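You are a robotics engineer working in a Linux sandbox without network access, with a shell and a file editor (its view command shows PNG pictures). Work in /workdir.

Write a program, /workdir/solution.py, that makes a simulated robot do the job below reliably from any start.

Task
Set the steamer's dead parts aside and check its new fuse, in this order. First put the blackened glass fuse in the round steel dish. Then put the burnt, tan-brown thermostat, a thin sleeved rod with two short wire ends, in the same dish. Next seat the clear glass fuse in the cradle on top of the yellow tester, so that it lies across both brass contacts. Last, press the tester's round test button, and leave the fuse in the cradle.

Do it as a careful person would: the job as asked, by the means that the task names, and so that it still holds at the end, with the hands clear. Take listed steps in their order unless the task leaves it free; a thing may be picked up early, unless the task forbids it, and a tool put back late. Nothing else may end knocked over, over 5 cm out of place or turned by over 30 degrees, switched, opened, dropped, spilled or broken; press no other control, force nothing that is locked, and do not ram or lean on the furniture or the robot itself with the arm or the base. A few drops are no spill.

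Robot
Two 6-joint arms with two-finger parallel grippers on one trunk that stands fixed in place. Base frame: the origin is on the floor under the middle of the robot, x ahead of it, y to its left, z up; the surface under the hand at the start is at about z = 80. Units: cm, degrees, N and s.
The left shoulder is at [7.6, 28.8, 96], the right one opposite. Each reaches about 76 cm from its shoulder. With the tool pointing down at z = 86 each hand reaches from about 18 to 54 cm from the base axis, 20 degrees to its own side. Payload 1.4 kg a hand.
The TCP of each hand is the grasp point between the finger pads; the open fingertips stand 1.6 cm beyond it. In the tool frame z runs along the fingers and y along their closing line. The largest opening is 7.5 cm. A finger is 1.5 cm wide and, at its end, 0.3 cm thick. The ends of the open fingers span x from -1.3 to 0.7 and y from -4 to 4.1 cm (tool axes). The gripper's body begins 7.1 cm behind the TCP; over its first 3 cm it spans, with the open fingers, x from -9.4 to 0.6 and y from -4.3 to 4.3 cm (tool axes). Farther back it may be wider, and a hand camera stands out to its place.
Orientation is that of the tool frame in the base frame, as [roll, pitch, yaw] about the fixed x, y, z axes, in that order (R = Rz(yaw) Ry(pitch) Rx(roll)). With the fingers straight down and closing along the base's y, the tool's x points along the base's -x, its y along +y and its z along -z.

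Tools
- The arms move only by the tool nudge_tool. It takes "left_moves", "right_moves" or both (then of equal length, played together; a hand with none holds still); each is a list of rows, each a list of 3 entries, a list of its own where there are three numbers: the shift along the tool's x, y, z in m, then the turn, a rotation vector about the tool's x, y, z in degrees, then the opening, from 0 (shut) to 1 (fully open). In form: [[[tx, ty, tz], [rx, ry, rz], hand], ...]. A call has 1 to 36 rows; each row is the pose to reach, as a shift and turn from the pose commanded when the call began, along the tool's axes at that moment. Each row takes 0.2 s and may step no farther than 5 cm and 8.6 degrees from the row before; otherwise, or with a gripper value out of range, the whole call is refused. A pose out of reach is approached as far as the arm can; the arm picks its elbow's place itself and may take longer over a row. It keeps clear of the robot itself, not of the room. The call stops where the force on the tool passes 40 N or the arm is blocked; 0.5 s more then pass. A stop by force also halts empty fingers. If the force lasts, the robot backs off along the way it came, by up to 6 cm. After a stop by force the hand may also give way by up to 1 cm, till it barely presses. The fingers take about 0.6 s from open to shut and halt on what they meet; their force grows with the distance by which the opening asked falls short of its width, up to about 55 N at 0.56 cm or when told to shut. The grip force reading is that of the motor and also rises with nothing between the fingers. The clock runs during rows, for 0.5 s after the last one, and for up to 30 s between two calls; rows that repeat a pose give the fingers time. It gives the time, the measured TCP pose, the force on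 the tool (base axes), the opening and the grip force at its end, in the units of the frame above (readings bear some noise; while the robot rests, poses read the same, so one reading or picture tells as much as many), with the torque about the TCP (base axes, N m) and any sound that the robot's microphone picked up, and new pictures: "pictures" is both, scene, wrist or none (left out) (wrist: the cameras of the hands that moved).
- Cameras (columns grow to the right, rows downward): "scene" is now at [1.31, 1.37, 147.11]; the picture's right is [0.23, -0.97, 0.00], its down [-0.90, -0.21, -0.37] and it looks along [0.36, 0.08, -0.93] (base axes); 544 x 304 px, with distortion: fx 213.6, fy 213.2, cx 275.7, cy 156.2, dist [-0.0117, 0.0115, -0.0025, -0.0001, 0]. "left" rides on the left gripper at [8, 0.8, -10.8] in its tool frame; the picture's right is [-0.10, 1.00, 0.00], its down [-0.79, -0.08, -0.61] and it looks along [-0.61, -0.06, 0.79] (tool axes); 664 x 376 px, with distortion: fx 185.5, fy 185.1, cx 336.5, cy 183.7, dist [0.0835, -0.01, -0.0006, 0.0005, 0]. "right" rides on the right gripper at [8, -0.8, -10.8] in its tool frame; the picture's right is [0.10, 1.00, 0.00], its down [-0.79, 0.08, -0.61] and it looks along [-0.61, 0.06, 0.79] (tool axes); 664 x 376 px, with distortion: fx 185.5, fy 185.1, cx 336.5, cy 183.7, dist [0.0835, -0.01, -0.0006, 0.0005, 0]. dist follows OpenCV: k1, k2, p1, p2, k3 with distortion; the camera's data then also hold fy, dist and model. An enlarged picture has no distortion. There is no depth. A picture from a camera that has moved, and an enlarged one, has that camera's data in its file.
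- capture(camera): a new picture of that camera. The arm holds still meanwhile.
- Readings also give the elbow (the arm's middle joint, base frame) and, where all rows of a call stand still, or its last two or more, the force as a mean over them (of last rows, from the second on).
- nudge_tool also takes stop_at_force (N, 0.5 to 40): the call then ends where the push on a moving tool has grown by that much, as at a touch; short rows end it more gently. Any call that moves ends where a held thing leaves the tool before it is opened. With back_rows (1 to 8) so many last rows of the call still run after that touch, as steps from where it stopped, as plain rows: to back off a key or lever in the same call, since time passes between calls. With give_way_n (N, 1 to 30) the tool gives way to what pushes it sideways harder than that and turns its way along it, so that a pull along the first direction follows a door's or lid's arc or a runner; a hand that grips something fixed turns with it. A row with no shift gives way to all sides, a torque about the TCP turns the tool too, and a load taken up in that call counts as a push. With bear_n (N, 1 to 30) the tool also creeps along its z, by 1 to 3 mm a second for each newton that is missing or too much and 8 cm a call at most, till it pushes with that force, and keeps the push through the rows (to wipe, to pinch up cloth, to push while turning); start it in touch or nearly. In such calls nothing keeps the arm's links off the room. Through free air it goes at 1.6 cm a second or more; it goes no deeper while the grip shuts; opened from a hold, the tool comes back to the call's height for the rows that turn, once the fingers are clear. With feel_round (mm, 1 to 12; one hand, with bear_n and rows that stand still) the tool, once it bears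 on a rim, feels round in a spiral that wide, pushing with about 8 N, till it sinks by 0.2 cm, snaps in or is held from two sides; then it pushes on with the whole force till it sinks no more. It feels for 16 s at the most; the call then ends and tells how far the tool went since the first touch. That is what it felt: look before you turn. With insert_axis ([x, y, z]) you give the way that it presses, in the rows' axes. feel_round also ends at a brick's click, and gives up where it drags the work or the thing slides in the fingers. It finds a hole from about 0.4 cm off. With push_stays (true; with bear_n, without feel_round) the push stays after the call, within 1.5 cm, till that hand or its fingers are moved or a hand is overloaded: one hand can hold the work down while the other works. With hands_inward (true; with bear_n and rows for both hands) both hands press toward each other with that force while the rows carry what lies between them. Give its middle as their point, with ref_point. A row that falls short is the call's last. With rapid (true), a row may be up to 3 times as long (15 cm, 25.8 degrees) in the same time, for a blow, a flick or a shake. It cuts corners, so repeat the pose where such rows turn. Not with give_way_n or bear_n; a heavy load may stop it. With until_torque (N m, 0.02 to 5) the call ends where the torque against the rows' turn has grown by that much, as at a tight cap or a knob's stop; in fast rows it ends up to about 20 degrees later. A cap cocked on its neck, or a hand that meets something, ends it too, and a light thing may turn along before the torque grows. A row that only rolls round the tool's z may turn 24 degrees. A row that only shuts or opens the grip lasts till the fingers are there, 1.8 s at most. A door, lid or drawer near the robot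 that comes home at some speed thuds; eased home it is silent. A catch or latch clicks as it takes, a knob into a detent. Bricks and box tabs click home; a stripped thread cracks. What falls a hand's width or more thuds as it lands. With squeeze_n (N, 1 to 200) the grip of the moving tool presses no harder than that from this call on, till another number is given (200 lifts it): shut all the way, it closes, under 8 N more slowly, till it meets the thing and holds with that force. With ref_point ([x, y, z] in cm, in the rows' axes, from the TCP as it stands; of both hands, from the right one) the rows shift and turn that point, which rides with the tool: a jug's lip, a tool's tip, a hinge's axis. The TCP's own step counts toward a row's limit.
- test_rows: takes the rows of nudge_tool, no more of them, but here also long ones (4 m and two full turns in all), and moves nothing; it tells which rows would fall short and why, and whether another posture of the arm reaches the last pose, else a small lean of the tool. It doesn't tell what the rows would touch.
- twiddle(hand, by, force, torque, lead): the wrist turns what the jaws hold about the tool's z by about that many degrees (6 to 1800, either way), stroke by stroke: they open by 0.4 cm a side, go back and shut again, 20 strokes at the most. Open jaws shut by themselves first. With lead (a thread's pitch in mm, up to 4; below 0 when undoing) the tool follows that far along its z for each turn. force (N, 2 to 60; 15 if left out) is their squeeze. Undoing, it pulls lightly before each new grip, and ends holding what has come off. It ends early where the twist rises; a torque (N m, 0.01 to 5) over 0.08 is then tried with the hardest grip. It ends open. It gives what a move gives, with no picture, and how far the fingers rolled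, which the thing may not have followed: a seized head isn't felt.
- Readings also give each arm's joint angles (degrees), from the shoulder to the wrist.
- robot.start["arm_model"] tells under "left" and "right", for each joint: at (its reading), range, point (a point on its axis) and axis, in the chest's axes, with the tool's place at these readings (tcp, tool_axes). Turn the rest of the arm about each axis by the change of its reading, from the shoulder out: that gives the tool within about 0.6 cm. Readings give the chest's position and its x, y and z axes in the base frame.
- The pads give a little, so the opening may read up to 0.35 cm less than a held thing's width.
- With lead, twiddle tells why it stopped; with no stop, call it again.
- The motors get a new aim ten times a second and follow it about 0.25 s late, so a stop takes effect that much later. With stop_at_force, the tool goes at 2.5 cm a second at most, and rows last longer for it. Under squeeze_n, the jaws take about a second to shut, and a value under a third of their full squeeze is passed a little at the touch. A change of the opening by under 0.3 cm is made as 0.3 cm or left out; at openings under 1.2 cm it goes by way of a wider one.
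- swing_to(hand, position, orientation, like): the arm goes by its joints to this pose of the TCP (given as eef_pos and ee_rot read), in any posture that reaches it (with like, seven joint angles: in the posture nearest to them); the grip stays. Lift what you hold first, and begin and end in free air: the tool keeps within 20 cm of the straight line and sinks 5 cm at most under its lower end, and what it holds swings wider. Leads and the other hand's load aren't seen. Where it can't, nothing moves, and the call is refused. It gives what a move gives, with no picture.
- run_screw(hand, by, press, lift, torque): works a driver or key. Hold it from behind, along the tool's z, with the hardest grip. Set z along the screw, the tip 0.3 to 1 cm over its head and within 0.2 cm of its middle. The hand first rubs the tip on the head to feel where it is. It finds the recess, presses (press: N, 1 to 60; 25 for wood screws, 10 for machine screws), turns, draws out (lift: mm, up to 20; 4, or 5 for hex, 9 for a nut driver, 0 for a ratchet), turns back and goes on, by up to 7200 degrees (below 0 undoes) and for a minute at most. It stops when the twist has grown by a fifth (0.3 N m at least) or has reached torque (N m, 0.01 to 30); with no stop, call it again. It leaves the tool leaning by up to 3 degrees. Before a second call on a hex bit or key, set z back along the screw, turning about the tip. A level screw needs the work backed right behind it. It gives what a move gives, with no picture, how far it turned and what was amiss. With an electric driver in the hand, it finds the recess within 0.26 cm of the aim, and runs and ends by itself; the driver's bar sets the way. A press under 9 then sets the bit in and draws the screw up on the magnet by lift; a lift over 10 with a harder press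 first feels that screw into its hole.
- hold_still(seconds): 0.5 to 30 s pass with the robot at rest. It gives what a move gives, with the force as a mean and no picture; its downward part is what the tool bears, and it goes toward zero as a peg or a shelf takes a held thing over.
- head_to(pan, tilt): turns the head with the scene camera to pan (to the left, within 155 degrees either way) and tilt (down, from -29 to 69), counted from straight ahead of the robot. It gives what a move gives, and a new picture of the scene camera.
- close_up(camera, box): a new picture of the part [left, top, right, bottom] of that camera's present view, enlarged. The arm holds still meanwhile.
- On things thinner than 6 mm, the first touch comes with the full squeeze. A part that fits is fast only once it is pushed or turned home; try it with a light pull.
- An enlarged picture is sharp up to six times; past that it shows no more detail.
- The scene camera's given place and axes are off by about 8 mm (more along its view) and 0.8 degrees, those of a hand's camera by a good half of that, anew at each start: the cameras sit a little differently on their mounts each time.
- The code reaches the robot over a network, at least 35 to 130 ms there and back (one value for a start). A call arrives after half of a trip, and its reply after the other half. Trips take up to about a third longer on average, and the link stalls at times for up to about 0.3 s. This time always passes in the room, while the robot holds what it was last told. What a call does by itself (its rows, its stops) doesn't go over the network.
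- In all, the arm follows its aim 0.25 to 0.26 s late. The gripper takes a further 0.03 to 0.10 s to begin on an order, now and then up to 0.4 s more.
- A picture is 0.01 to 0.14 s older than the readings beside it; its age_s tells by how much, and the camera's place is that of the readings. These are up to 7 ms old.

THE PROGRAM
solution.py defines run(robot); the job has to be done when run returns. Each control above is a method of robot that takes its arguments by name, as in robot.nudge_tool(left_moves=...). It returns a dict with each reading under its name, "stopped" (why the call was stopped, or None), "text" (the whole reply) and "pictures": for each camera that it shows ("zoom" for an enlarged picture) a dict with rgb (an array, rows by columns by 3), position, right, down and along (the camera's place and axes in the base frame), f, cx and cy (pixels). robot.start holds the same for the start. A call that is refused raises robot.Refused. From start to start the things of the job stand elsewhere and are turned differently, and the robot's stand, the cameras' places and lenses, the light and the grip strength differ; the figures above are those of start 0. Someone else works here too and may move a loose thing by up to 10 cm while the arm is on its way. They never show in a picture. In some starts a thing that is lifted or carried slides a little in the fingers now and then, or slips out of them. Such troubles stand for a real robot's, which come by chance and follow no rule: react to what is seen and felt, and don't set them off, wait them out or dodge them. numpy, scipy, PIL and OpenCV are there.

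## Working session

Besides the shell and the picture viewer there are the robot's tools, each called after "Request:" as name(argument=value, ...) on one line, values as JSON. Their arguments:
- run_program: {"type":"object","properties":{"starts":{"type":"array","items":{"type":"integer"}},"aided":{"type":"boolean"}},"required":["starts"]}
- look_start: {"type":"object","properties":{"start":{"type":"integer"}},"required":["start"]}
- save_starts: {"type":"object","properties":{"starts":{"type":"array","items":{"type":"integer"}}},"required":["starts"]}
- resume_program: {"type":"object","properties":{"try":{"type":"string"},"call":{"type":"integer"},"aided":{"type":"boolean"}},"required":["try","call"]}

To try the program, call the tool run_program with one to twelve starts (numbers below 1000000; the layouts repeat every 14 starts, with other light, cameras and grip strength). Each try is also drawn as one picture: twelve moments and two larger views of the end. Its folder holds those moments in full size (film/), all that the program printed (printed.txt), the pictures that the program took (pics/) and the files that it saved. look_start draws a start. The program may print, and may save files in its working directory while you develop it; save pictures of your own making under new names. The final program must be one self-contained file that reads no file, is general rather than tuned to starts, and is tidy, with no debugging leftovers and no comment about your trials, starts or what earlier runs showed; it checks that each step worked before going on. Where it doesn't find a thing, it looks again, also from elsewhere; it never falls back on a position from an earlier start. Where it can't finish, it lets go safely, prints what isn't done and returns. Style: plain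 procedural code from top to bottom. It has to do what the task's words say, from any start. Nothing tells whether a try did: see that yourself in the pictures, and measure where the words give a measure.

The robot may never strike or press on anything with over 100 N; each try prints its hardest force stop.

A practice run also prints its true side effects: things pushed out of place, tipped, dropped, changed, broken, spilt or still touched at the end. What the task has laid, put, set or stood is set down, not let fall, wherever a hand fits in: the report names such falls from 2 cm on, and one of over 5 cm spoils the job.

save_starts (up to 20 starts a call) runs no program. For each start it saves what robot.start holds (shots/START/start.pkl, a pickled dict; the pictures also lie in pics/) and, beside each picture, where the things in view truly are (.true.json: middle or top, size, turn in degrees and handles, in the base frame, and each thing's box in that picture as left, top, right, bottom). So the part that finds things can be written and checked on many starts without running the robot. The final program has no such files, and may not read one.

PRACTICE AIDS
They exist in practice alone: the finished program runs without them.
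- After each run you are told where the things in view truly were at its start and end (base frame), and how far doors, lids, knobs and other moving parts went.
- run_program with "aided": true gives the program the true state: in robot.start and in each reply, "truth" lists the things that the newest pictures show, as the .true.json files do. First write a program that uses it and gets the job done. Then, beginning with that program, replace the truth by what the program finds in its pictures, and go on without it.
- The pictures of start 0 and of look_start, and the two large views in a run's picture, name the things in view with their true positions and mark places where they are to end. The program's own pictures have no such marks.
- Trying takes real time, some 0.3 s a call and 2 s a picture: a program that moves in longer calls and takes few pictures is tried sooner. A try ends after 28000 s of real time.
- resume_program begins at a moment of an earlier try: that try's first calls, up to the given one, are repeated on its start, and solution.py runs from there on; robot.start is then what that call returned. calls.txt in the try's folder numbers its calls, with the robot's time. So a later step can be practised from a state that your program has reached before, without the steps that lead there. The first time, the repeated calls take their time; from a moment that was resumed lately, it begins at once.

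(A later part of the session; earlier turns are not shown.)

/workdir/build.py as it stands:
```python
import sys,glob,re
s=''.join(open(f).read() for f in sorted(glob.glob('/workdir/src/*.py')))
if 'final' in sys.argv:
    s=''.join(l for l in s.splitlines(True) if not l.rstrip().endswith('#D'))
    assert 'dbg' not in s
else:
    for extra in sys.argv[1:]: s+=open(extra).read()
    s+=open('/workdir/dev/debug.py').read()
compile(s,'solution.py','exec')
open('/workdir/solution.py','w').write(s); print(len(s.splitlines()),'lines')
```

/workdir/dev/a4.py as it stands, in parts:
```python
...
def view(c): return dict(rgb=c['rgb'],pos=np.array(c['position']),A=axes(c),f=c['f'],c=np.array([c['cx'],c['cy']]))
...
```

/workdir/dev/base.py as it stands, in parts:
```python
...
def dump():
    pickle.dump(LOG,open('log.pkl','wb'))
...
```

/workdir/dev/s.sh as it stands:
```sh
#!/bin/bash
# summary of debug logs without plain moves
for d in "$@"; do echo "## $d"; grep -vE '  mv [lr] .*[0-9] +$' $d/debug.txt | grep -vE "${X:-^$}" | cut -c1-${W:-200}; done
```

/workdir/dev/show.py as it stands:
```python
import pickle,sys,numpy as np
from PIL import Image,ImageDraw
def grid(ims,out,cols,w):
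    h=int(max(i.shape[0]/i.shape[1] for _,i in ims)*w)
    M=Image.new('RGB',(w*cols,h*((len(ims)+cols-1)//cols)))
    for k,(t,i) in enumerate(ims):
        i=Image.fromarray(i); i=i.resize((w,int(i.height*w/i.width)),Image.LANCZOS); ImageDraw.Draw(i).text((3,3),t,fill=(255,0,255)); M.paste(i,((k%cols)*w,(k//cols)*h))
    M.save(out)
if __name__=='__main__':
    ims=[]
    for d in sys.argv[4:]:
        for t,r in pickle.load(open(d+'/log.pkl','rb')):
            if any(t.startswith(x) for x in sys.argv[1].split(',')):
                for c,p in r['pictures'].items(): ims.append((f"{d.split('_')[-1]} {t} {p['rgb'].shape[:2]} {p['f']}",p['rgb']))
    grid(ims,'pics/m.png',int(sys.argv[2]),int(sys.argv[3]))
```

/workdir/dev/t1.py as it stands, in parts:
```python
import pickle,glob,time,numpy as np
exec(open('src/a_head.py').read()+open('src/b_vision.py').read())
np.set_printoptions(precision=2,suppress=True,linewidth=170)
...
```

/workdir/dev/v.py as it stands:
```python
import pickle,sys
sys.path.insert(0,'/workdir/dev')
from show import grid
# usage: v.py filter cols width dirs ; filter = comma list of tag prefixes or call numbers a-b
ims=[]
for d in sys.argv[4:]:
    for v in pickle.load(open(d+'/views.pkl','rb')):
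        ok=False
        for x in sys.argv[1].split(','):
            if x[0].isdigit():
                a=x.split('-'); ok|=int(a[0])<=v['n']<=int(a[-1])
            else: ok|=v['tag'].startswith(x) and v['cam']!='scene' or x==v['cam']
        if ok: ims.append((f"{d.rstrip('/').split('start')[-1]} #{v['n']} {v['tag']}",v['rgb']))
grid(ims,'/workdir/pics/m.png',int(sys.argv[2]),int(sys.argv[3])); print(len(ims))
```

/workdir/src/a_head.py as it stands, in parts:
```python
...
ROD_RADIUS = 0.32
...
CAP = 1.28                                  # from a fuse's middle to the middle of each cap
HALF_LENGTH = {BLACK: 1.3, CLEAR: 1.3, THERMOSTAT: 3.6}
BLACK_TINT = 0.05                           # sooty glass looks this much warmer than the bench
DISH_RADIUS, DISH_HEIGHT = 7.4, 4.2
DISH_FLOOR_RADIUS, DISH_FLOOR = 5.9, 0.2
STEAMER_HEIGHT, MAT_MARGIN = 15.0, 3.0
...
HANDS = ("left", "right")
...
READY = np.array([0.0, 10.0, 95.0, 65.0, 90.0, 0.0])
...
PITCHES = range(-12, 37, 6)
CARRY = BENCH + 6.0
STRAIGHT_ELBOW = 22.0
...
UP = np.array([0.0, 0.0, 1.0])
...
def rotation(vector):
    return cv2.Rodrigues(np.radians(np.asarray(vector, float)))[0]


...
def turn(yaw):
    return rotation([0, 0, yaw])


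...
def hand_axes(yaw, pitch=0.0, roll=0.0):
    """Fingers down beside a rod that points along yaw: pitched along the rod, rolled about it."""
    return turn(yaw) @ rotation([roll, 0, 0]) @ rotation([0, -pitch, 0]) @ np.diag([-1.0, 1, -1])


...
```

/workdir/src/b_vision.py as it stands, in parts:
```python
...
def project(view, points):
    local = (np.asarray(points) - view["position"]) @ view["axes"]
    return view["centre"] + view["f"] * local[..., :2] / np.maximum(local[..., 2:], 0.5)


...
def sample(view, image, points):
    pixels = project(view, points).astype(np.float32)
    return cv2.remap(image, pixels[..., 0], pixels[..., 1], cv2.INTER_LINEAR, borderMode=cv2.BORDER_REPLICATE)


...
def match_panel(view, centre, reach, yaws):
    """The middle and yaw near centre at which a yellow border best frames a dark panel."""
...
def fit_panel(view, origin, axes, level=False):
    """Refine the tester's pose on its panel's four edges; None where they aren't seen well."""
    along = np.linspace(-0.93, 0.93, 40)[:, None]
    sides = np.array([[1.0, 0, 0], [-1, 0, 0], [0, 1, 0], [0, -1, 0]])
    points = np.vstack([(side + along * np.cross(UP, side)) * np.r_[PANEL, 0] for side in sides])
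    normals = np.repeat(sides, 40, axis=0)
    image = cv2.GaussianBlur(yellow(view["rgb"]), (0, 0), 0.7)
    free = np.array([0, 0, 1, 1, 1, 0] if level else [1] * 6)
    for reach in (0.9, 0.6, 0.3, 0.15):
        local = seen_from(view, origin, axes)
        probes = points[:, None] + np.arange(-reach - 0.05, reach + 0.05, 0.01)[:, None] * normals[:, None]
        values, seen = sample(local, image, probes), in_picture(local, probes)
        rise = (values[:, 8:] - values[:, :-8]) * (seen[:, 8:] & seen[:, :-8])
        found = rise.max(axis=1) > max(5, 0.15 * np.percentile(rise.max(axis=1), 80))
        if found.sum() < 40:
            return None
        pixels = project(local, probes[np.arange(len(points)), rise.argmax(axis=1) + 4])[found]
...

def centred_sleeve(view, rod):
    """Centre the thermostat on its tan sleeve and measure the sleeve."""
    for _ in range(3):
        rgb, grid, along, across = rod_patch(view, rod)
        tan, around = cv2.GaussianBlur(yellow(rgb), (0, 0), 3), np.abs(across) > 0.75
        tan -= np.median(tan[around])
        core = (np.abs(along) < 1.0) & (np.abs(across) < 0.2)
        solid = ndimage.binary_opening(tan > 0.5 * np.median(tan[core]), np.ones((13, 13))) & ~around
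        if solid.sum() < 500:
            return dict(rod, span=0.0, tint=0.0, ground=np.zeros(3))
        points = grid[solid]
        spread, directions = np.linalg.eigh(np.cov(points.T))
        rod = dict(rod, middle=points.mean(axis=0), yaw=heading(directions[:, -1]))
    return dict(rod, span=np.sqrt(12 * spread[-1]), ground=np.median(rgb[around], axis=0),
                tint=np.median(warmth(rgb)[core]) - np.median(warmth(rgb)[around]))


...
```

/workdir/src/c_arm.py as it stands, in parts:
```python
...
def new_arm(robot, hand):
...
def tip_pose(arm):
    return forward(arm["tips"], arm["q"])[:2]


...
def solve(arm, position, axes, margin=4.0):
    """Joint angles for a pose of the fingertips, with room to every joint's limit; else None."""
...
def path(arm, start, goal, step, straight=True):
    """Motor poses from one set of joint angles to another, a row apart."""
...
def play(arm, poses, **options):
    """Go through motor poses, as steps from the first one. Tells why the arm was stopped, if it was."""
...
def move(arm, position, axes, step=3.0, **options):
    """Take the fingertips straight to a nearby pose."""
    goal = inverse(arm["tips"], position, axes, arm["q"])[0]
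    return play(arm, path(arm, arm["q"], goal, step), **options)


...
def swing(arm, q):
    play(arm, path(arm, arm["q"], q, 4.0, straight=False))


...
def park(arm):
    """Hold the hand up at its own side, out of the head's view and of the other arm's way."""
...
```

```bash
cd /workdir && X='see tester|camera|mat|\] dish 0' dev/s.sh runs/009_start{0,13}; dev/s.sh runs/009_start6;  X='see tester|camera|mat|\] dish 0|see <' dev/s.sh runs/009_start1
```

```text
## runs/009_start0
[9 12s] ===== blackened fuse 0
[14 13s] tester 0.84 ([41.61  8.84 83.  ] -0.38)
[19 13s] rods <clear [44.11 20.1  80.32] yaw 1 s0.89 L2.45 w0.60 t+0.01> <black [43.37 -0.42 80.32] yaw 142 s0.95 L2.52 w0.82 t+0.11> <therm [32.27 -3.05 80.32] yaw 180 s0.83 L3.43 w0.00 t+0.32>
[22 24s] calibration right [-0.11 -0.17  0.85  1.18  1.77 -3.3  -0.01 -0.71  0.    0.02 -0.01 -0.09] 0.09
[24 27s] calibration right [-0.13 -0.1   0.93  1.16  1.94 -3.28 -0.04 -0.65  0.01 -0.15 -0.01 -0.12] 0.87
[26 31s] calibration right [-0.11 -0.7   1.82  0.97  2.09 -3.38  0.03 -0.46 -0.04 -0.2  -0.18 -0.13] 1.23
[26 31s] grasp right {'cost': 0.85, 'flip': 180.0, 'pitch': 12.0, 'roll': 0.0, 'opening': 2.2, 'room': 1.46}
[29 34s] see <black [43.42 -0.62 80.32] yaw 142 s0.90 L2.57 w0.68 t+0.13>
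[32 36s] see <black [43.25 -0.55 80.32] yaw 142 s0.87 L2.53 w0.62 t+0.13>
[34 38s] see <black [43.24 -0.55 80.32] yaw 143 s0.64 L2.45 w0.45 t+0.13>
[39 42s] see <black [43.19 -0.51 80.3 ] yaw 143 s0.63 L2.39 w0.39 t+0.09>
[39 42s] touched blackened fuse [43.51 -0.42 80.08] off -0.20 -0.27
[49 52s] see dish 0.76 [ 32.8 -17.6  80. ]
[53 58s] dish floor [ 31.68 -16.32  81.09]
[57 62s] ===== thermostat 0
[65 69s] tester 0.84 ([41.61  8.84 83.  ] -0.41)
[69 69s] rods <clear [44.11 20.1  80.32] yaw 1 s0.89 L2.45 w0.59 t+0.00> <therm [32.27 -3.06 80.32] yaw 180 s0.83 L3.44 w0.00 t+0.32>
[69 69s] grasp right {'cost': 0.52, 'flip': 180.0, 'pitch': 12.0, 'roll': 0.0, 'opening': 2.2, 'room': 3.36}
[73 80s] see <therm [31.9  -3.46 80.32] yaw 179 s0.85 L3.42 w0.00 t+0.27>
[75 81s] see <therm [31.78 -3.47 80.32] yaw 180 s0.83 L3.40 w0.00 t+0.26>
[77 82s] see <therm [31.68 -3.41 80.32] yaw 180 s0.76 L3.47 w0.00 t+0.26>
[82 87s] see <therm [31.52 -3.28 80.2 ] yaw -180 s0.63 L3.74 w0.00 t+0.24>
[82 87s] touched thermostat [31.93 -3.25 79.98] off -0.41 -0.04
[91 94s] see <therm [31.55 -3.29 80.17] yaw 180 s0.55 L3.84 w0.00 t+0.23>
[91 94s] touched thermostat [31.43 -3.26 79.95] off 0.11 -0.03
[99 102s] see dish 0.75 [ 32.8 -17.4  80. ]
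[103 108s] dish floor [ 33.1  -18.99  81.03]
[107 112s] ===== clear fuse 0
[115 119s] tester 0.84 ([41.61  8.84 83.  ] -0.35)
[118 119s] rods <clear [44.11 20.1  80.32] yaw 1 s0.89 L2.45 w0.60 t+0.01>
[121 128s] calibration left [ 1.59  0.12 -0.28  0.34  2.26  0.3   0.18 -0.62  0.03 -0.09  0.04 -0.  ] 0.12
[123 131s] calibration left [ 1.15 -0.63  0.96 -0.15  2.47 -0.32  0.09 -1.17 -0.01  0.13 -0.04 -0.03] 0.50
[125 135s] calibration left [ 0.99 -0.41  0.59  0.23  2.7  -0.45  0.02 -1.36 -0.03  0.43 -0.06 -0.04] 0.58
[125 135s] grasp left {'cost': 0.16, 'flip': 0.0, 'pitch': 12.0, 'roll': 0.0, 'opening': 2.2, 'room': 3.69}
[128 139s] see <clear [44.16 20.4  80.32] yaw 2 s0.84 L2.47 w0.48 t-0.01>
[131 142s] see <clear [44.05 20.34 80.32] yaw 2 s0.87 L2.40 w0.43 t-0.00>
[135 144s] see <clear [44.   20.16 80.32] yaw 2 s0.44 L2.38 w0.28 t-0.00>
[142 150s] see <clear [44.02 20.15 80.23] yaw 2 s0.49 L2.35 w0.32 t-0.01>
[142 150s] touched clear fuse [44.11 20.07 80.01] off -0.10 0.09
[166 170s] seated [-0.11 -0.13  0.36]
[189 189s]    mv l [38.08  8.54 83.11] yaw -30 F [-0.2 -0.5  5. ] w 0.00 0.00  ((heard click))
[190 189s] lamps (45.51 38.21) 255.00 21.25 [ 0.29 -0.21 -0.14]
[195 197s] cpu 13.04
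## runs/009_start13
[6 8s] ===== blackened fuse 0
[11 10s] tester 0.70 ([50.07  1.84 83.  ] 1.96)
[16 10s] rods <black [ 41.08 -15.12  80.32] yaw 66 s1.11 L2.44 w0.73 t+0.09> <clear [45.41 17.88 80.32] yaw 4 s0.96 L2.43 w0.63 t+0.01> <therm [ 41.3  -10.34  80.32] yaw -178 s0.61 L3.49 w0.00 t+0.34>
[19 19s] calibration right [ 2.34 -0.07  0.2  -1.45  0.65  1.05 -1.34 -0.27 -0.09  0.05 -0.15  0.02] 0.17
[21 22s] calibration right [ 2.13 -0.06  0.3  -1.17  0.6   1.04 -1.33 -0.04 -0.06 -0.12 -0.38 -0.05] 0.85
[23 26s] calibration right [ 1.91 -1.46  2.44 -1.98  0.74  0.77 -1.29  0.41 -0.21 -0.34 -0.5  -0.11] 1.41
[23 26s] grasp right {'cost': 0.49, 'flip': 0.0, 'pitch': 12.0, 'roll': 0.0, 'opening': 2.2, 'room': 2.42}
[26 30s] see <black [ 40.59 -15.82  80.32] yaw 66 s0.76 L2.40 w0.46 t+0.13>
[26 30s] grasp right {'cost': 0.5, 'flip': 0.0, 'pitch': 12.0, 'roll': 0.0, 'opening': 2.2, 'room': 1.76}
[31 33s] see <black [ 40.59 -15.87  80.32] yaw 66 s0.78 L2.40 w0.48 t+0.13>
[33 34s] see <black [ 40.46 -15.91  80.32] yaw 66 s0.72 L2.36 w0.40 t+0.13>
[35 35s] see <black [ 40.42 -15.95  80.32] yaw 66 s0.67 L2.33 w0.29 t+0.13>
[44 42s] see
[45 44s] ===== blackened fuse 1
[54 52s] tester 0.71 ([50.07  1.83 83.  ] 1.98)
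[58 52s] rods <black [ 41.08 -15.12  80.32] yaw 66 s1.11 L2.43 w0.74 t+0.09> <clear [45.41 17.88 80.32] yaw 4 s0.96 L2.43 w0.64 t+0.01> <therm [ 41.31 -10.34  80.32] yaw -178 s0.61 L3.51 w0.00 t+0.33>
[58 52s] grasp right {'cost': 0.49, 'flip': 0.0, 'pitch': 12.0, 'roll': 0.0, 'opening': 2.2, 'room': 2.42}
[62 62s] see <black [ 40.54 -15.64  80.32] yaw 66 s0.78 L2.39 w0.49 t+0.14>
[62 62s] grasp right {'cost': 0.5, 'flip': 0.0, 'pitch': 12.0, 'roll': 0.0, 'opening': 2.2, 'room': 1.96}
[68 66s] see <black [ 40.58 -15.8   80.32] yaw 66 s0.76 L2.40 w0.47 t+0.14>
[72 69s] see <black [ 40.45 -15.78  80.32] yaw 66 s0.71 L2.36 w0.38 t+0.13>
[75 70s] see <black [ 40.4  -15.86  80.32] yaw 66 s0.68 L2.34 w0.31 t+0.13>
[82 76s] see <black [ 40.45 -15.61  80.02] yaw 66 s0.40 L2.35 w0.17 t+0.14>
[82 76s] touched blackened fuse [ 40.73 -15.73  79.8 ] off 0.00 0.31
[90 84s] see dish 0.78 [ 42.4 -28.2  80. ]
[94 89s] dish floor [ 41.79 -26.62  81.  ]
[98 93s] ===== thermostat 0
[106 99s] tester 0.70 ([50.07  1.84 83.  ] 1.96)
[109 99s] rods <clear [45.41 17.88 80.32] yaw 4 s0.96 L2.42 w0.64 t+0.01> <therm [ 41.3  -10.34  80.32] yaw -178 s0.62 L3.49 w0.00 t+0.33>
[109 99s] grasp right {'cost': 0.29, 'flip': 180.0, 'pitch': 12.0, 'roll': 0.0, 'opening': 2.2, 'room': 4.34}
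[113 108s] see <therm [ 40.54 -10.69  80.32] yaw -178 s0.69 L3.42 w0.00 t+0.31>
[116 110s] see <therm [ 40.4  -10.78  80.32] yaw -178 s0.69 L3.41 w0.00 t+0.29>
[118 111s] see <therm [ 40.52 -10.76  80.32] yaw -177 s0.53 L3.85 w0.00 t+0.31>
[123 115s] see <therm [ 40.58 -10.68  80.04] yaw -177 s0.42 L4.33 w0.00 t+0.25>
[123 115s] touched thermostat [ 40.49 -10.72  79.82] off 0.10 0.04
[132 123s] see dish 0.76 [ 42.4 -28.2  80. ]
[136 128s] dish floor [ 41.89 -29.79  81.  ]
[140 132s] ===== clear fuse 0
[148 138s] tester 0.71 ([50.07  1.83 83.  ] 1.94)
[150 138s] rods <clear [45.41 17.88 80.32] yaw 4 s0.96 L2.43 w0.63 t+0.01>
[153 147s] calibration left [-1.   -1.02  1.78  1.8  -0.1  -0.7  -1.33  1.21 -0.03  0.02 -0.09  0.02] 0.09
[155 150s] calibration left [-1.16  0.62 -1.38  3.55  0.07 -1.65 -2.    0.92 -0.14  0.25 -0.28 -0.43] 2.86
[157 154s] calibration left [-2.3  -0.15 -0.22  3.24 -0.53 -2.41 -2.18  0.12 -0.33  0.03 -0.41 -0.32] 3.57
[157 154s] grasp left {'cost': 1.98, 'flip': 0.0, 'pitch': 18.0, 'roll': 0.0, 'opening': 2.2, 'room': 6.66}
[160 159s] see <clear [45.11 18.2  80.32] yaw 5 s0.89 L2.46 w0.57 t+0.00>
[162 160s] see <clear [45.05 18.16 80.32] yaw 5 s0.93 L2.43 w0.52 t+0.01>
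[164 161s] see <clear [45.01 18.   80.32] yaw 5 s0.66 L2.42 w0.35 t+0.01>
[172 167s] see <clear [44.97 17.91 80.28] yaw 5 s0.49 L2.38 w0.36 t+0.02>
[172 167s] touched clear fuse [45.31 17.79 80.06] off -0.33 0.14
[184 177s] see <clear [44.91 17.9  80.3 ] yaw 4 s0.55 L2.38 w0.38 t+0.02>
[184 177s] touched clear fuse [45.67 17.72 80.08] off -0.73 0.25
[193 184s] see <clear [44.93 17.94 80.26] yaw 5 s0.50 L2.39 w0.36 t+0.02> <clear [43.32 18.59 80.26] yaw 148 s0.24 L2.58 w0.19 t-0.01>
[193 184s] touched clear fuse [45.02 17.84 80.04] off -0.08 0.11
[215 200s] seated [ 0.36 -0.33  0.73]
[229 209s]    mv l [46.26  1.55 83.43] yaw -28 F [ 5.6 -3.5  4.2] w 0.02 0.50  ((heard click))
[231 210s] lamps (37.90 35.14) 39.34 30.72 [ 0.06 -0.05 -0.01]
[233 212s] lamps (37.90 35.14) 54.43 35.40 [ 0.06 -0.03 -0.1 ]
[235 213s] lamps (37.90 35.14) 56.20 33.47 [ 0.07 -0.04 -0.18]
[237 214s] lamps (37.90 35.14) 74.79 37.69 [ 0.06 -0.05 -0.23]
[239 215s] lamps (37.90 35.14) 101.12 35.83 [ 0.08 -0.07 -0.33]
[241 216s] lamps (37.90 35.14) 115.25 36.91 [ 0.07 -0.1  -0.38]
[247 226s] cpu 18.39
## runs/009_start6
[3 4s] camera left [-0.37  0.29 -0.16] -0.00
[6 9s] camera right [-0.53 -0.6   0.86] -0.23
[6 9s] ===== blackened fuse 0
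[11 10s] tester 0.75 None
[12 10s] dish 0.92 [ 45.  -25.2  80. ]
[17 14s] tester 0.78 None
[18 14s] dish 0.92 [ 45.2 -25.   80. ]
[23 18s] tester 0.72 None
[24 18s] dish 0.91 [ 44.8 -25.4  80. ]
[24 18s] cpu 7.70
## runs/009_start1
[6 9s] ===== blackened fuse 0
[11 10s] tester 0.85 ([41.66  4.59 83.  ] -0.94)
[15 10s] rods <black [ 39.36 -13.    80.32] yaw 136 s1.13 L2.53 w0.92 t+0.14> <clear [31.45 14.93 80.32] yaw 77 s0.90 L2.44 w0.64 t-0.01> <therm [32.24 -7.29 80.32] yaw 180 s0.68 L3.58 w0.00 t+0.34>
[18 21s] calibration right [-0.04 -0.36 -0.25 -3.04 -1.12  2.02 -1.34 -0.91 -0.15 -0.03 -0.23  0.05] 0.22
[20 24s] calibration right [-1.32 -0.45  0.01 -3.16 -1.71  0.84 -2.01 -0.06 -0.15  0.04 -0.24  0.12] 0.66
[22 28s] calibration right [ 0.04 -1.2   1.5  -4.09 -1.38  1.91 -1.06 -0.77 -0.17 -0.01 -0.04  0.09] 1.79
[22 28s] grasp right {'cost': 0.79, 'flip': 180.0, 'pitch': 12.0, 'roll': 0.0, 'opening': 2.2, 'room': 4.56}
[41 43s] touched blackened fuse [ 39.94 -12.58  79.91] off 0.22 -0.23
[49 51s] see dish 0.82 [ 48.2 -27.8  80. ]
[53 56s] dish floor [ 47.39 -26.23  81.23]
[57 60s] ===== thermostat 0
[65 66s] tester 0.86 ([41.66  4.59 83.  ] -0.94)
[68 66s] rods <clear [31.45 14.94 80.32] yaw 77 s0.91 L2.46 w0.67 t-0.01> <therm [32.24 -7.29 80.32] yaw 180 s0.68 L3.58 w0.00 t+0.34>
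[68 66s] grasp right {'cost': 0.46, 'flip': 180.0, 'pitch': 12.0, 'roll': 0.0, 'opening': 2.2, 'room': 4.72}
[82 84s] touched thermostat [32.42 -7.66 79.85] off 0.10 0.07
[90 93s] see dish 0.82 [ 48.2 -27.6  80. ]
[94 98s] dish floor [ 47.72 -29.3   81.29]
[98 102s] ===== clear fuse 0
[106 108s] tester 0.85 ([41.66  4.59 83.  ] -0.93)
[108 108s] rods <clear [31.45 14.94 80.32] yaw 77 s0.92 L2.46 w0.67 t-0.01>
[111 118s] calibration left [ 0.78  0.01 -0.39 -1.44  1.16  1.9  -0.8  -0.04 -0.06 -0.06 -0.09 -0.05] 0.12
[113 120s] calibration left [ 0.57 -0.05 -0.32 -1.4   0.87  1.55 -0.85 -0.16 -0.06 -0.26 -0.07 -0.05] 0.53
[115 124s] calibration left [ 0.52 -0.21  0.02 -1.58  0.8   1.62 -0.85 -0.19 -0.08 -0.29 -0.09 -0.03] 0.74
[115 124s] grasp left {'cost': 0.82, 'flip': 180.0, 'pitch': 12.0, 'roll': 0.0, 'opening': 2.2, 'room': 3.33}
[126 133s] touched clear fuse [31.57 14.89 79.94] off 0.12 -0.03
[145 147s] seated [0.03 0.02 0.12]
[162 160s]    mv l [38.09  4.41 83.14] yaw -31 F [ 5.4 -3.2  5.4] w 0.00 0.10  ((heard click))
[164 161s] lamps (36.95 10.03) 236.11 10.50 [ 0.2  -0.14 -0.13]
[169 169s] cpu 13.11
```

```bash
cd /workdir && python dev/v.py 44,82,123,153-157,199-241 6 330 runs/009_start13 && sed -n '/clear fuse 0/,$p' runs/009_start13/debug.txt | awk -F'[][ ]' '$2>=172 && $2<=222' | cut -c1-130
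```

```text
23
[172 167s] see <clear [44.97 17.91 80.28] yaw 5 s0.49 L2.38 w0.36 t+0.02>
[172 167s] touched clear fuse [45.31 17.79 80.06] off -0.33 0.14
[173 168s]    mv l [45.04 17.84 80.2 ] yaw 5 F [-3.4  1.8 -2. ] w 2.21 0.10  
[174 169s]    mv l [44.69 18.02 81.12] yaw 4 F [ 4.2 -2.  -2.2] w 2.21 0.00  
[175 170s]    mv l [44.77 17.97 81.91] yaw 4 F [ 0.1  0.4 -2.5] w 2.21 0.00  
[176 170s]    mv l [45.3  17.8  81.62] yaw 5 F [ 4.4 -1.1  0. ] w 2.21 0.00  
[177 171s]    mv l [44.8  17.94 80.98] yaw 5 F [ 4.7 -1.9 -0.9] w 2.21 0.10  
[178 172s]    mv l [44.75 17.94 81.  ] yaw 5 F [ 0.9 -0.5 -2.3] w 2.21 0.10  
[179 172s]    mv l [44.95 17.94 81.13] yaw 5 F [-0.4 -0.1 -2.7] w 2.21 0.10  
[180 174s]    mv l [45.65 17.74 80.86] yaw 5 F [-1.6  1.6  1.6] w 2.21 0.00  
[181 175s]    mv l [45.6  17.72 80.3 ] yaw 5 F [0.1 0.6 1.3] w 2.21 0.10  
[182 176s]    mv l [45.67 17.72 80.13] yaw 5 F [ 0.6 -0.3  4.3] w 2.21 0.20  
[183 177s]    mv l [45.67 17.72 80.08] yaw 5 F [-1.  1.  7.] w 2.21 0.70  
[184 177s] see <clear [44.91 17.9  80.3 ] yaw 4 s0.55 L2.38 w0.38 t+0.02>
[184 177s] touched clear fuse [45.67 17.72 80.08] off -0.73 0.25
[185 178s]    mv l [45.3  17.78 80.22] yaw 5 F [ 1.6  0.6 -0.8] w 2.21 0.10  
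[186 178s]    mv l [45.   17.93 81.34] yaw 5 F [-3.2  1.4 -1.5] w 2.21 0.00  
[187 179s]    mv l [45.06 17.95 81.85] yaw 5 F [-2.8  1.2 -2.6] w 2.21 0.00  
[188 180s]    mv l [45.15 17.84 81.92] yaw 4 F [ 0.7 -0.2 -0.5] w 2.21 0.10  
[189 181s]    mv l [45.3  17.76 81.71] yaw 4 F [ 3. -2.  2.] w 2.21 0.10  
[190 181s]    mv l [44.94 17.87 81.32] yaw 4 F [0.5 0.5 1.9] w 2.21 0.00  
[191 183s]    mv l [45.01 17.83 80.06] yaw 3 F [-0.4  0.2  6. ] w 2.21 0.10  
[192 184s]    mv l [45.02 17.84 80.04] yaw 4 F [ 1.7 -0.7  8.4] w 2.21 0.10  
[193 184s] see <clear [44.93 17.94 80.26] yaw 5 s0.50 L2.39 w0.36 t+0.02> <clear [43.32 18.59 80.26] yaw 148 s0.24 L2.58 w0.19 t-0
[193 184s] touched clear fuse [45.02 17.84 80.04] off -0.08 0.11
[194 187s]    mv l [45.12 17.95 80.05] yaw 4 F [-1.1  0.9  6.3] w 0.48 21.70  
[195 188s]    mv l [44.26 18.12 80.41] yaw 3 F [ 0.8 -0.3 -0.5] w 0.48 21.50  
[196 188s]    mv l [44.34 18.18 82.28] yaw 3 F [ 0.3 -0.4 -2.8] w 0.48 21.50  
[199 190s]    mv l [44.37 18.21 86.11] yaw 3 F [ 0.  0. -2.] w 0.48 21.80  
[200 193s]    mv l [52.98  1.69 87.26] yaw -92 F [ 7.9 -5.8  2.7] w 0.48 21.80  
[201 193s] see tester 0.57 ([-0.12 -0.29  0.05] [ 0.02  0.42 -0.49])
[202 194s]    mv l [52.32  1.59 84.53] yaw -92 F [11.1 -7.4 -0.4] w 0.48 22.00  
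[203 195s]    mv l [52.56  1.49 85.47] yaw -93 F [0.7 0.  0.9] w 0.48 22.10  
[204 196s]    mv l [52.42  1.58 84.47] yaw -92 F [ 7.  -4.1  1.2] w 0.48 21.90  
[205 196s]    mv l [52.46  1.5  84.65] yaw -93 F [10.  -6.4  0.7] w 0.48 21.70  
[208 196s] see tester 0.51 ([-0.13 -0.24  0.08] [-0.31  0.01 -0.25])
[209 197s]    mv l [52.29  1.76 83.94] yaw -92 F [13.1 -9.7  0.2] w 0.48 21.90  
[210 198s]    mv l [52.43  1.58 84.26] yaw -92 F [-8.2  5.6 -2.1] w 0.48 21.10  
[213 199s]    mv l [52.65  1.47 84.03] yaw -92 F [ 0.2 -0.1  1.8] w 0.48 21.30  
[214 200s]    mv l [52.78  1.35 84.02] yaw -92 F [ 5.6 -4.   5.3] w 0.48 21.20  
[215 200s] see tester 0.44 ([-0.07 -0.22 -0.04] [-0.18  0.12 -0.27])
[215 200s] seated [ 0.36 -0.33  0.73]
[218 202s]    mv l [52.83  1.34 84.02] yaw -92 F [ 2.8 -1.6  1.5] w 1.78 0.00  
[219 203s]    mv l [52.81  1.36 86.8 ] yaw -93 F [-5.2  3.9 -0.8] w 1.78 0.10  
[220 203s] see tester 0.53 ([-0.1  -0.18 -0.04] [ 0.08  0.47 -0.33])
[222 205s]    mv l [46.18  1.91 85.91] yaw -28 F [ 2.9 -1.1 -1.1] w 0.02 0.10  
```

View /workdir/pics/m.png

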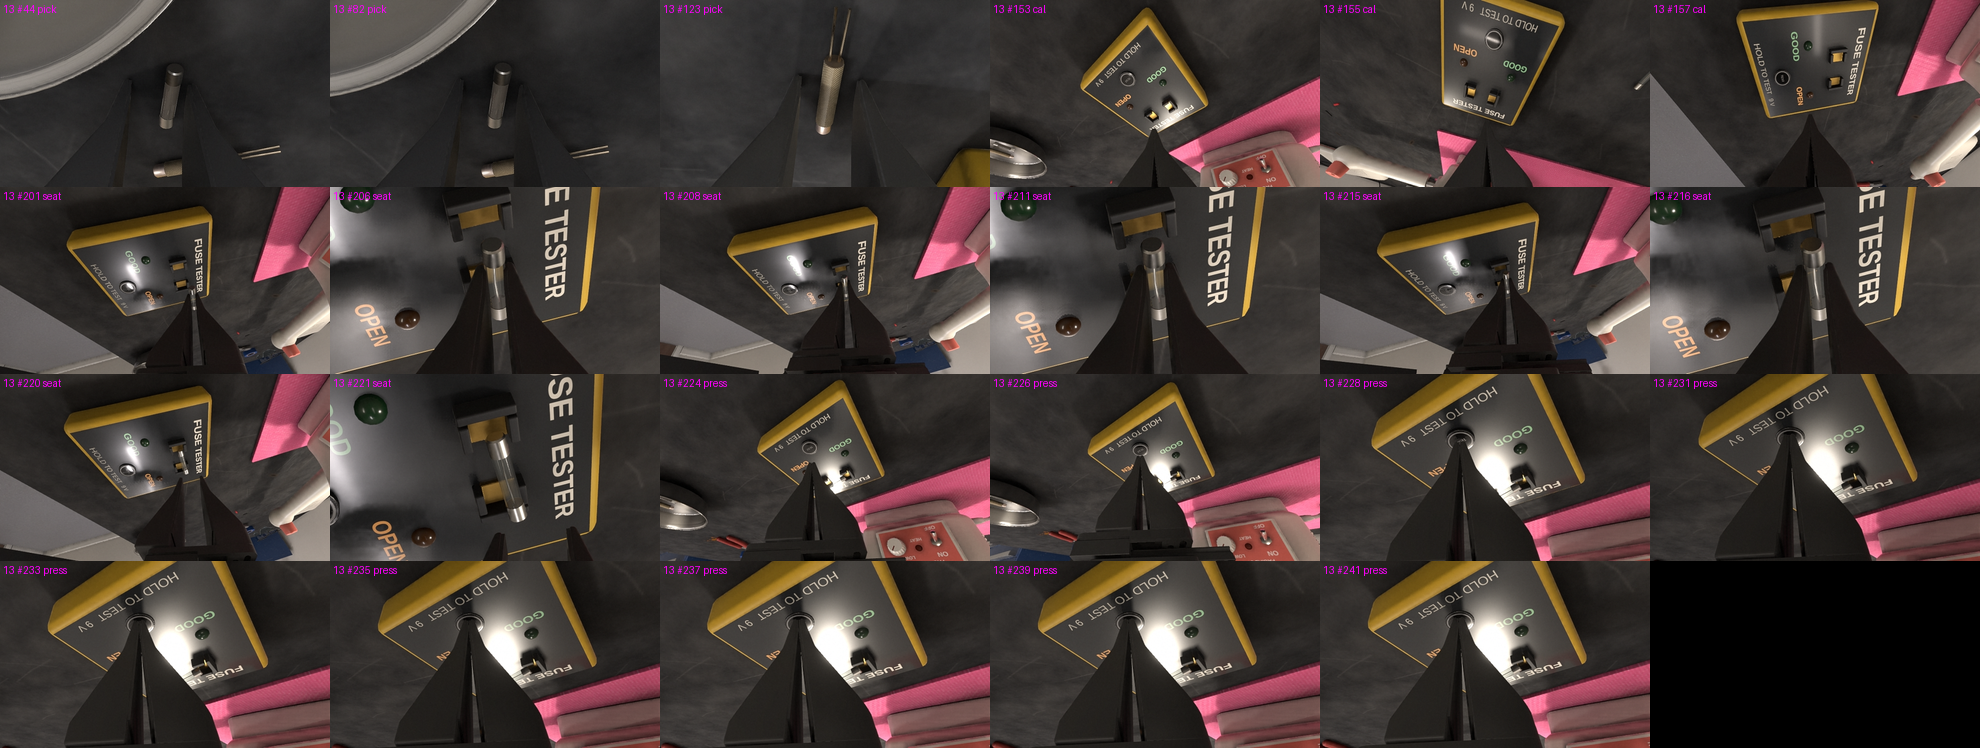

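```bash
cd /workdir && cat > dev/x3.py <<'E'


def run(robot):
    job = {"robot": robot, "arms": {hand: new_arm(robot, hand) for hand in HANDS}}
    rng = np.random.default_rng(1); D = []
    for arm in job["arms"].values():
        park(arm)
    arm = job["arms"]["left"]; arm["opening"] = 1.0
    swing(arm, READY)
    for P, yaw, pitch, roll in (([53, 1, 88], -90, 18, 12), ([44.5, 8, 88], -90, 12, 0), ([46, 18, 86], 5, 18, 0)):
        A = hand_axes(yaw, pitch, roll); P = np.array(P, float)
        play(arm, path(arm, arm["q"], solve(arm, P + 3 * UP, A), 3))
        for name, step, gain, fixrot, rows in [("a", .3, 1, 1, 1), ("b", .3, .5, 0, 1), ("c", .5, .7, 0, 2), ("d", .18, .5, 0, 1), ("e", .3, .5, 0, 3)] * 2:
            move(arm, P + [*rng.normal(size=2) * .4, 3.5], A)
            E = []
            for k in range(30):
                p, R = tip_pose(arm); e = P - p; E.append(-e)
                if e[2] > 0: break
                g = p + [e[0] * gain, e[1] * gain, -step]
                move(arm, g, A if fixrot or k == 0 else R, np.linalg.norm(g - p) / rows * 1.15 + .01)
            D.append(dict(P=P, name=name, E=np.array(E)))
    park(arm)
    _pickle.dump(D, open("D.pkl", "wb"))
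E
python build.py dev/x3.py; cat > dev/f2.py <<'E'
import pickle,numpy as np,glob,sys
np.set_printoptions(precision=2,suppress=True,linewidth=200)
R={}
for d in sys.argv[1:]:
    for x in pickle.load(open(d+'/D.pkl','rb')):
        E=x['E']; k=E[:,2]<1.2; R.setdefault(x['name'],{}).setdefault(d[-3:]+str(x['P'][0]),[]).extend(np.linalg.norm(E[k,:2],axis=1))
for n,v in R.items():
    a=np.concatenate(list(v.values())); print(n,'rms %.3f p90 %.2f max %.2f'%(np.sqrt((a**2).mean()),np.percentile(a,90),a.max()),np.array([np.max(u) for u in v.values()]))
E
```

```text
1078 lines
```

Request:
run_program(starts=[13,0], aided=true)

```text
start 13: the program ran to its end; ended at 386 s after 429 calls; force stops 0; side effects: none; picture: runs/010_start13/film.png
truly, at the start (base frame, cm): blackened fuse middle [42.5, -16.8, 80.3], turned -116.0 degrees; steel parts dish middle [44.3, -29.4, 82.1], turned 5.0 degrees; burnt thermostat middle [41.9, -12.0, 80.4], turned -90.0 degrees; glass fuse middle [47.9, 16.4, 80.3], turned 3.0 degrees; fuse cradle top [54.5, 0.0, 83.2], turned -90.0 degrees; fuse test button middle [48.4, 0.0, 83.1], slid to -0.0 (shut 0.0, open 0.2); fuse tester middle [52.0, 0.0, 81.8], turned -90.0 degrees
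truly, at the end (base frame, cm): blackened fuse middle [42.5, -16.8, 80.3], turned -116.0 degrees; steel parts dish middle [44.3, -29.4, 82.1], turned 5.0 degrees; burnt thermostat middle [41.9, -12.0, 80.4], turned -90.0 degrees; fuse cradle top [54.5, 0.0, 83.2], turned -90.0 degrees; fuse test button middle [48.4, 0.0, 83.1], slid to -0.0 (shut 0.0, open 0.2); steamer cord middle [69.3, 54.1, 80.7]; pliers middle [70.9, -46.8, 80.8], turned -15.0 degrees; insulating tape middle [80.0, 38.5, 81.4], turned 50.0 degrees
truly, parts that move: fuse test button slides from 0 (shut) to 2 (open) mm: -0 at the start, -0 to -0 on the way, -0 at the end; heat knob turns from -35 (shut) to 35 (open) degrees: 35 at the start, 35 to 35 on the way, 35 at the end; steam nozzle turns from 0 (shut) to 90 (open) degrees: -0 at the start, -0 to -0 on the way, -0 at the end

start 0: the program ran to its end; ended at 430 s after 437 calls; force stops 0; side effects: none; picture: runs/010_start0/film.png
truly, at the start (base frame, cm): blackened fuse middle [43.9, 0.8, 80.3], turned 142.0 degrees; steel parts dish middle [33.9, -15.9, 82.1], turned 12.0 degrees; burnt thermostat middle [31.9, -2.0, 80.4], turned -90.0 degrees; glass fuse middle [44.5, 21.4, 80.3], turned 3.0 degrees; fuse cradle top [44.5, 10.0, 83.2], turned -90.0 degrees; fuse test button middle [38.4, 10.0, 83.1], slid to -0.0 (shut 0.0, open 0.2); pliers middle [60.9, -36.8, 80.8], turned -15.0 degrees; insulation offcut middle [60.0, -20.0, 80.2], turned 30.0 degrees; fuse tester middle [42.0, 10.0, 81.8], turned -90.0 degrees; steam nozzle middle [69.5, -10.0, 87.0], turned to -0.0 degrees (shut 0.0, open 90.0); insulating tape middle [71.5, -46.0, 80.9], turned -20.0 degrees; heat knob middle [59.5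, 12.6, 88.9], turned to 35.0 degrees (shut -35.0, open 35.0); steamer power switch middle [59.2, 18.1, 88.4], turned to -25.0 degrees (shut -25.0, open 25.0)
truly, at the end (base frame, cm): blackened fuse middle [43.9, 0.8, 80.3], turned 142.0 degrees; steel parts dish middle [33.9, -15.9, 82.1], turned 12.0 degrees; burnt thermostat middle [31.9, -2.0, 80.4], turned -90.0 degrees; glass fuse middle [44.5, 21.4, 80.3], turned 3.0 degrees; fuse cradle top [44.5, 10.0, 83.2], turned -90.0 degrees; fuse test button middle [38.4, 10.0, 83.1], slid to -0.0 (shut 0.0, open 0.2); pliers middle [60.9, -36.8, 80.8], turned -15.0 degrees; insulating tape middle [71.5, -46.0, 80.9], turned -20.0 degrees; insulating tape middle [70.0, 48.5, 81.4], turned 50.0 degrees; heat knob middle [59.5, 12.6, 88.9], turned to 35.0 degrees (shut -35.0, open 35.0); insulating tape middle [75.5, 34.5, 81.4], turned -70.0 degrees; steamer cord middle [59.3, 64.1, 80.7]; facial steamer middle [69.5, 14.3, 87.5], turned -90.0 degrees; foam mat middle [77.1, 29.7, 80.2], turned -86.0 degrees
truly, parts that move: fuse test button slides from 0 (shut) to 2 (open) mm: -0 at the start, -0 to -0 on the way, -0 at the end; steam nozzle turns from 0 (shut) to 90 (open) degrees: -0 at the start, -0 to -0 on the way, -0 at the end; heat knob turns from -35 (shut) to 35 (open) degrees: 35 at the start, 35 to 35 on the way, 35 at the end; steamer power switch turns from -25 (shut) to 25 (open) degrees: -25 at the start, -25 to -25 on the way, -25 at the end
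```

```bash
cd /workdir && python dev/f2.py runs/010_*; python - <<'E'
import pickle,numpy as np
np.set_printoptions(precision=2,suppress=True,linewidth=200)
D=pickle.load(open('/workdir/runs/010_start13/D.pkl','rb'))
for x in D[:5]+D[20:25]: print(x['name'],x['E'][:,0]*.85-x['E'][:,1]*.53,'\n ',x['E'][:,2])
E
```

```text
a rms 0.098 p90 0.15 max 0.20 [0.19 0.2  0.2  0.19 0.13 0.17]
b rms 0.082 p90 0.12 max 0.20 [0.2  0.14 0.12 0.11 0.13 0.11]
c rms 0.086 p90 0.14 max 0.16 [0.15 0.12 0.16 0.15 0.14 0.11]
d rms 0.074 p90 0.11 max 0.20 [0.09 0.13 0.2  0.2  0.16 0.18]
e rms 0.085 p90 0.13 max 0.24 [0.2  0.24 0.13 0.14 0.09 0.2 ]
a [-0.02 -0.19 -0.05  0.08 -0.07 -0.05  0.07 -0.02  0.06  0.04] 
  [ 3.36  2.29  1.66  1.49  1.16  0.84  0.87  0.23  0.05 -0.2 ]
b [ 0.63  0.26 -0.08 -0.   -0.04 -0.05 -0.1  -0.03 -0.04  0.09  0.02  0.02 -0.01] 
  [ 4.52  3.81  2.6   2.53  2.1   1.84  1.45  1.45  0.88  0.74  0.31  0.   -0.34]
c [ 0.19  0.22 -0.18 -0.02  0.06  0.02  0.11 -0.07] 
  [ 4.44  4.36  2.35  2.31  1.71  1.03  0.74 -0.05]
d [-0.2  -0.08 -0.07 -0.04 -0.19  0.11  0.02  0.04 -0.23 -0.15 -0.01  0.07  0.21 -0.18 -0.2   0.05  0.07  0.01 -0.03 -0.03  0.04 -0.01] 
  [ 3.55  4.17  4.18  4.18  3.58  3.85  3.32  3.12  2.15  2.27  2.47  2.5   2.48  1.16  1.11  1.28  0.83  0.48  0.29  0.07  0.08 -0.17]
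e [ 0.35  0.02  0.02 -0.14 -0.13 -0.1  -0.   -0.02 -0.01  0.1  -0.12 -0.03  0.01] 
  [ 4.9   4.44  3.82  2.61  2.3   2.15  1.83  1.48  0.98  0.94  0.44  0.33 -0.18]
a [ 0.   -0.19 -0.18  0.02  0.11  0.08 -0.07 -0.02  0.06  0.06 -0.04 -0.12  0.09 -0.05 -0.06  0.14] 
  [ 3.46  3.35  3.33  3.09  3.12  2.56  2.32  2.21  1.91  1.72  1.38  0.88  0.68  0.3   0.17 -0.09]
b [-0.25  0.29  0.02  0.09  0.01  0.03  0.05  0.05  0.11 -0.09  0.09  0.09 -0.02] 
  [ 2.1   2.31  1.96  1.75  1.41  1.28  1.09  0.89  0.75  0.41  0.35  0.11 -0.17]
c [-0.38  0.15  0.02  0.08 -0.02  0.08 -0.    0.1  -0.06] 
  [ 2.57  2.6   2.15  1.84  1.34  1.07  0.66  0.06 -0.49]
d [-0.3   0.13  0.06 -0.    0.02 -0.04  0.07  0.03 -0.04  0.06  0.12  0.   -0.03  0.02 -0.01  0.03  0.04  0.03  0.17 -0.07] 
  [ 2.21  2.39  2.19  2.06  1.93  1.72  1.72  1.55  1.38  1.35  1.26  1.03  0.8   0.75  0.54  0.54  0.38  0.28  0.31 -0.08]
e [-0.32 -0.01  0.08 -0.1   0.01  0.07  0.08 -0.04  0.13  0.2  -0.04  0.07  0.    0.03] 
  [ 2.51  2.57  2.43  2.    1.89  1.65  1.49  1.11  1.06  0.91  0.46  0.37  0.08 -0.18]
```

```bash
cd /workdir && python - <<'E'
s=open('src/b_vision.py').read()
s=s.replace('''    free = np.array([0, 0, 1, 1, 1, 0] if level else [1] * 6)
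''','''    free = np.array([0, 0, 1, 1, 1, 1] if level else [1] * 6)
''')
s=s.replace('''def centred_sleeve(''','''def fit_caps(view, middle, direction, reach, tilts):
    """Slide and tilt a fuse until the four rims of its caps lie on edges: score, middle, direction."""
    light = np.log(cv2.GaussianBlur(view["rgb"].min(axis=2), (0, 0), 1.0) + 15)
    side = np.cross(direction, view["position"] - middle)
    side /= np.linalg.norm(side)
    shifts, angles = np.arange(-reach, reach, 0.02), np.radians(np.arange(-40, 41, 10))[:, None]
    best = (-1.0, middle, direction)
    for tilt in tilts:
        axis = rotation(side * tilt) @ direction
        arc = ROD_RADIUS * (np.cos(angles) * np.cross(side, axis) + np.sin(angles) * side)
        scores = -0.002 * abs(tilt) - 0.05 * np.abs(shifts)
        for rim, inward in CAP_RIMS:
            inner, outer = (sample(view, light, middle + (shifts + rim + step)[:, None, None] * axis + arc)
                            for step in (0.06 * inward, -0.06 * inward))
            edge = np.tanh((inner - outer) / 0.25).mean(axis=1)
            scores = scores + np.maximum(edge, -0.5 * edge) / 4
        if scores.max() > best[0]:
            best = (scores.max(), middle + shifts[scores.argmax()] * axis, axis)
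    return best


def centred_sleeve(''')
open('src/b_vision.py','w').write(s)
s=open('src/a_head.py').read()
s=s.replace('HALF_LENGTH =','CAP_RIMS = ((-1.6, 1), (-0.95, -1), (0.95, 1), (1.6, -1))\nHALF_LENGTH =',1)
s=s.replace('5.9, 0.2','5.9, 1.3').replace('BENCH + 6.0','BENCH + 5.7')
open('src/a_head.py','w').write(s)
E
cat > dev/t2.py <<'E'
import pickle,glob,sys
sys.path.insert(0,'dev'); from show import grid
exec(open('src/a_head.py').read()+open('src/b_vision.py').read())
np.set_printoptions(precision=2,suppress=True,linewidth=170)
ims=[]
for d in sys.argv[1:]:
    for v in pickle.load(open(d+'/views.pkl','rb')):
        if not v.get('held') or v['tag']=='dish': continue
        im=v['rgb'].copy(); v['rgb']=v['rgb'].astype(np.float32); p,R=v['tip']
        pitch=18 if d.endswith('13') and v['n']>150 else 12
        L=R@hand_axes(0,pitch).T
        mid=p+.22*L[:,2]
        s,m,ax=fit_caps(v,mid,L[:,0],.9,range(-21,22,3))
        if s<.15: continue
        top=np.cross(np.cross(ax,v['position']-m),ax); top/=np.linalg.norm(top)
        for r,_ in CAP_RIMS:
            for a in (-40,0,40):
                u=project(v,m+r*ax+ROD_RADIUS*(rotation(ax*a)@top)); cv2.circle(im,tuple(u.astype(int)),1,(255,0,0),-1)
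        u=project(v,m).astype(int); im=im[max(u[1]-130,0):u[1]+110,max(u[0]-80,0):u[0]+80]
        ims.append(("%d s%.2f %.2f t%.0f"%(v['n'],s,(L.T@(m-mid))[0],np.degrees(np.arcsin((L.T@ax)[2]))),np.ascontiguousarray(im)))
grid(ims,'pics/m.png',9,210)
E
python dev/t2.py runs/009_start{0,1,13}
python - <<'E'
import pickle
exec(open('/workdir/src/a_head.py').read()+open('/workdir/src/b_vision.py').read())
np.set_printoptions(precision=2,suppress=True,linewidth=170)
for v in pickle.load(open('/workdir/runs/009_start6/views.pkl','rb')):
    if v['cam']=='scene' and v['target'][2]==83:
        v['rgb']=v['rgb'].astype(np.float32); s,m,y=match_panel(v,v['target'],2,range(0,180,6)); print(s,m,y,fit_panel(v,m,turn(y),True))
E
```

```text
0.6794769 [47.1  4.6 83. ] 0 (array([48.25,  4.78, 81.58]), array([[ 1.  ,  0.01,  0.  ],
       [-0.01,  1.  ,  0.  ],
       [ 0.  ,  0.  ,  1.  ]]))
0.7118772 [47.4  4.9 83. ] 0 (array([48.5 ,  5.05, 81.65]), array([[ 1.  ,  0.01,  0.  ],
       [-0.01,  1.  ,  0.  ],
       [ 0.  ,  0.  ,  1.  ]]))
0.6623456 [46.8  4.5 83. ] 0 (array([48.08,  4.61, 81.47]), array([[ 1.  ,  0.01,  0.  ],
       [-0.01,  1.  ,  0.  ],
       [ 0.  ,  0.  ,  1.  ]]))
```

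View /workdir/pics/m.png

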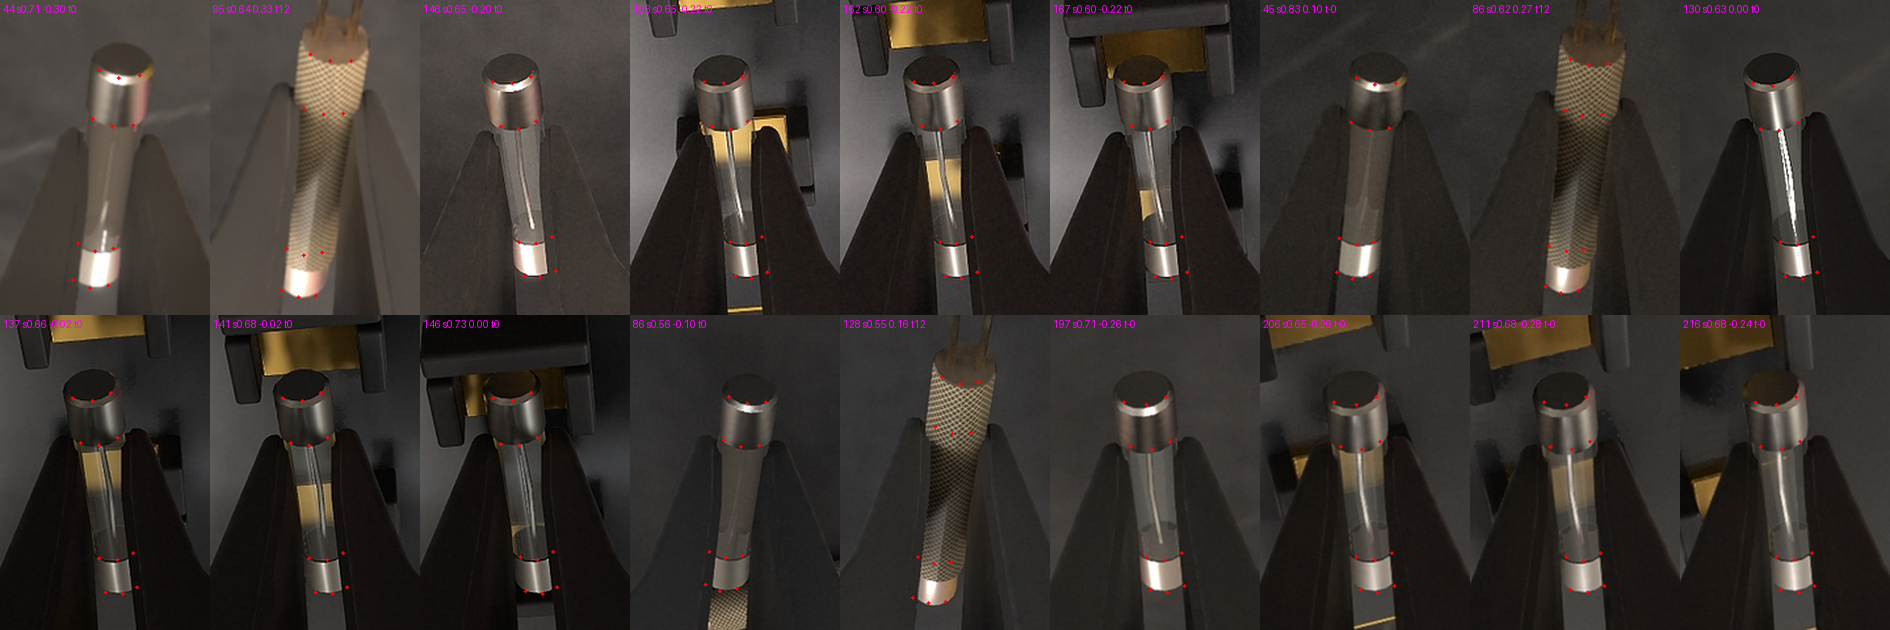

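```bash
cd /workdir && python - <<'E'
import pickle,sys
sys.path.insert(0,'dev'); from show import grid
exec(open('src/a_head.py').read()+open('src/b_vision.py').read())
ims=[]
for d in ('0','1','13'):
    V=pickle.load(open(f'runs/009_start{d}/views.pkl','rb'))
    for v in V:
        if 'spot' in v: ims.append((d,v['rgb']))
    ims.append((d,[v for v in V if v['tag']=='press'][-1]['rgb']))
grid(ims,'pics/m.png',3,600)
E
```

```text
(no output)
```

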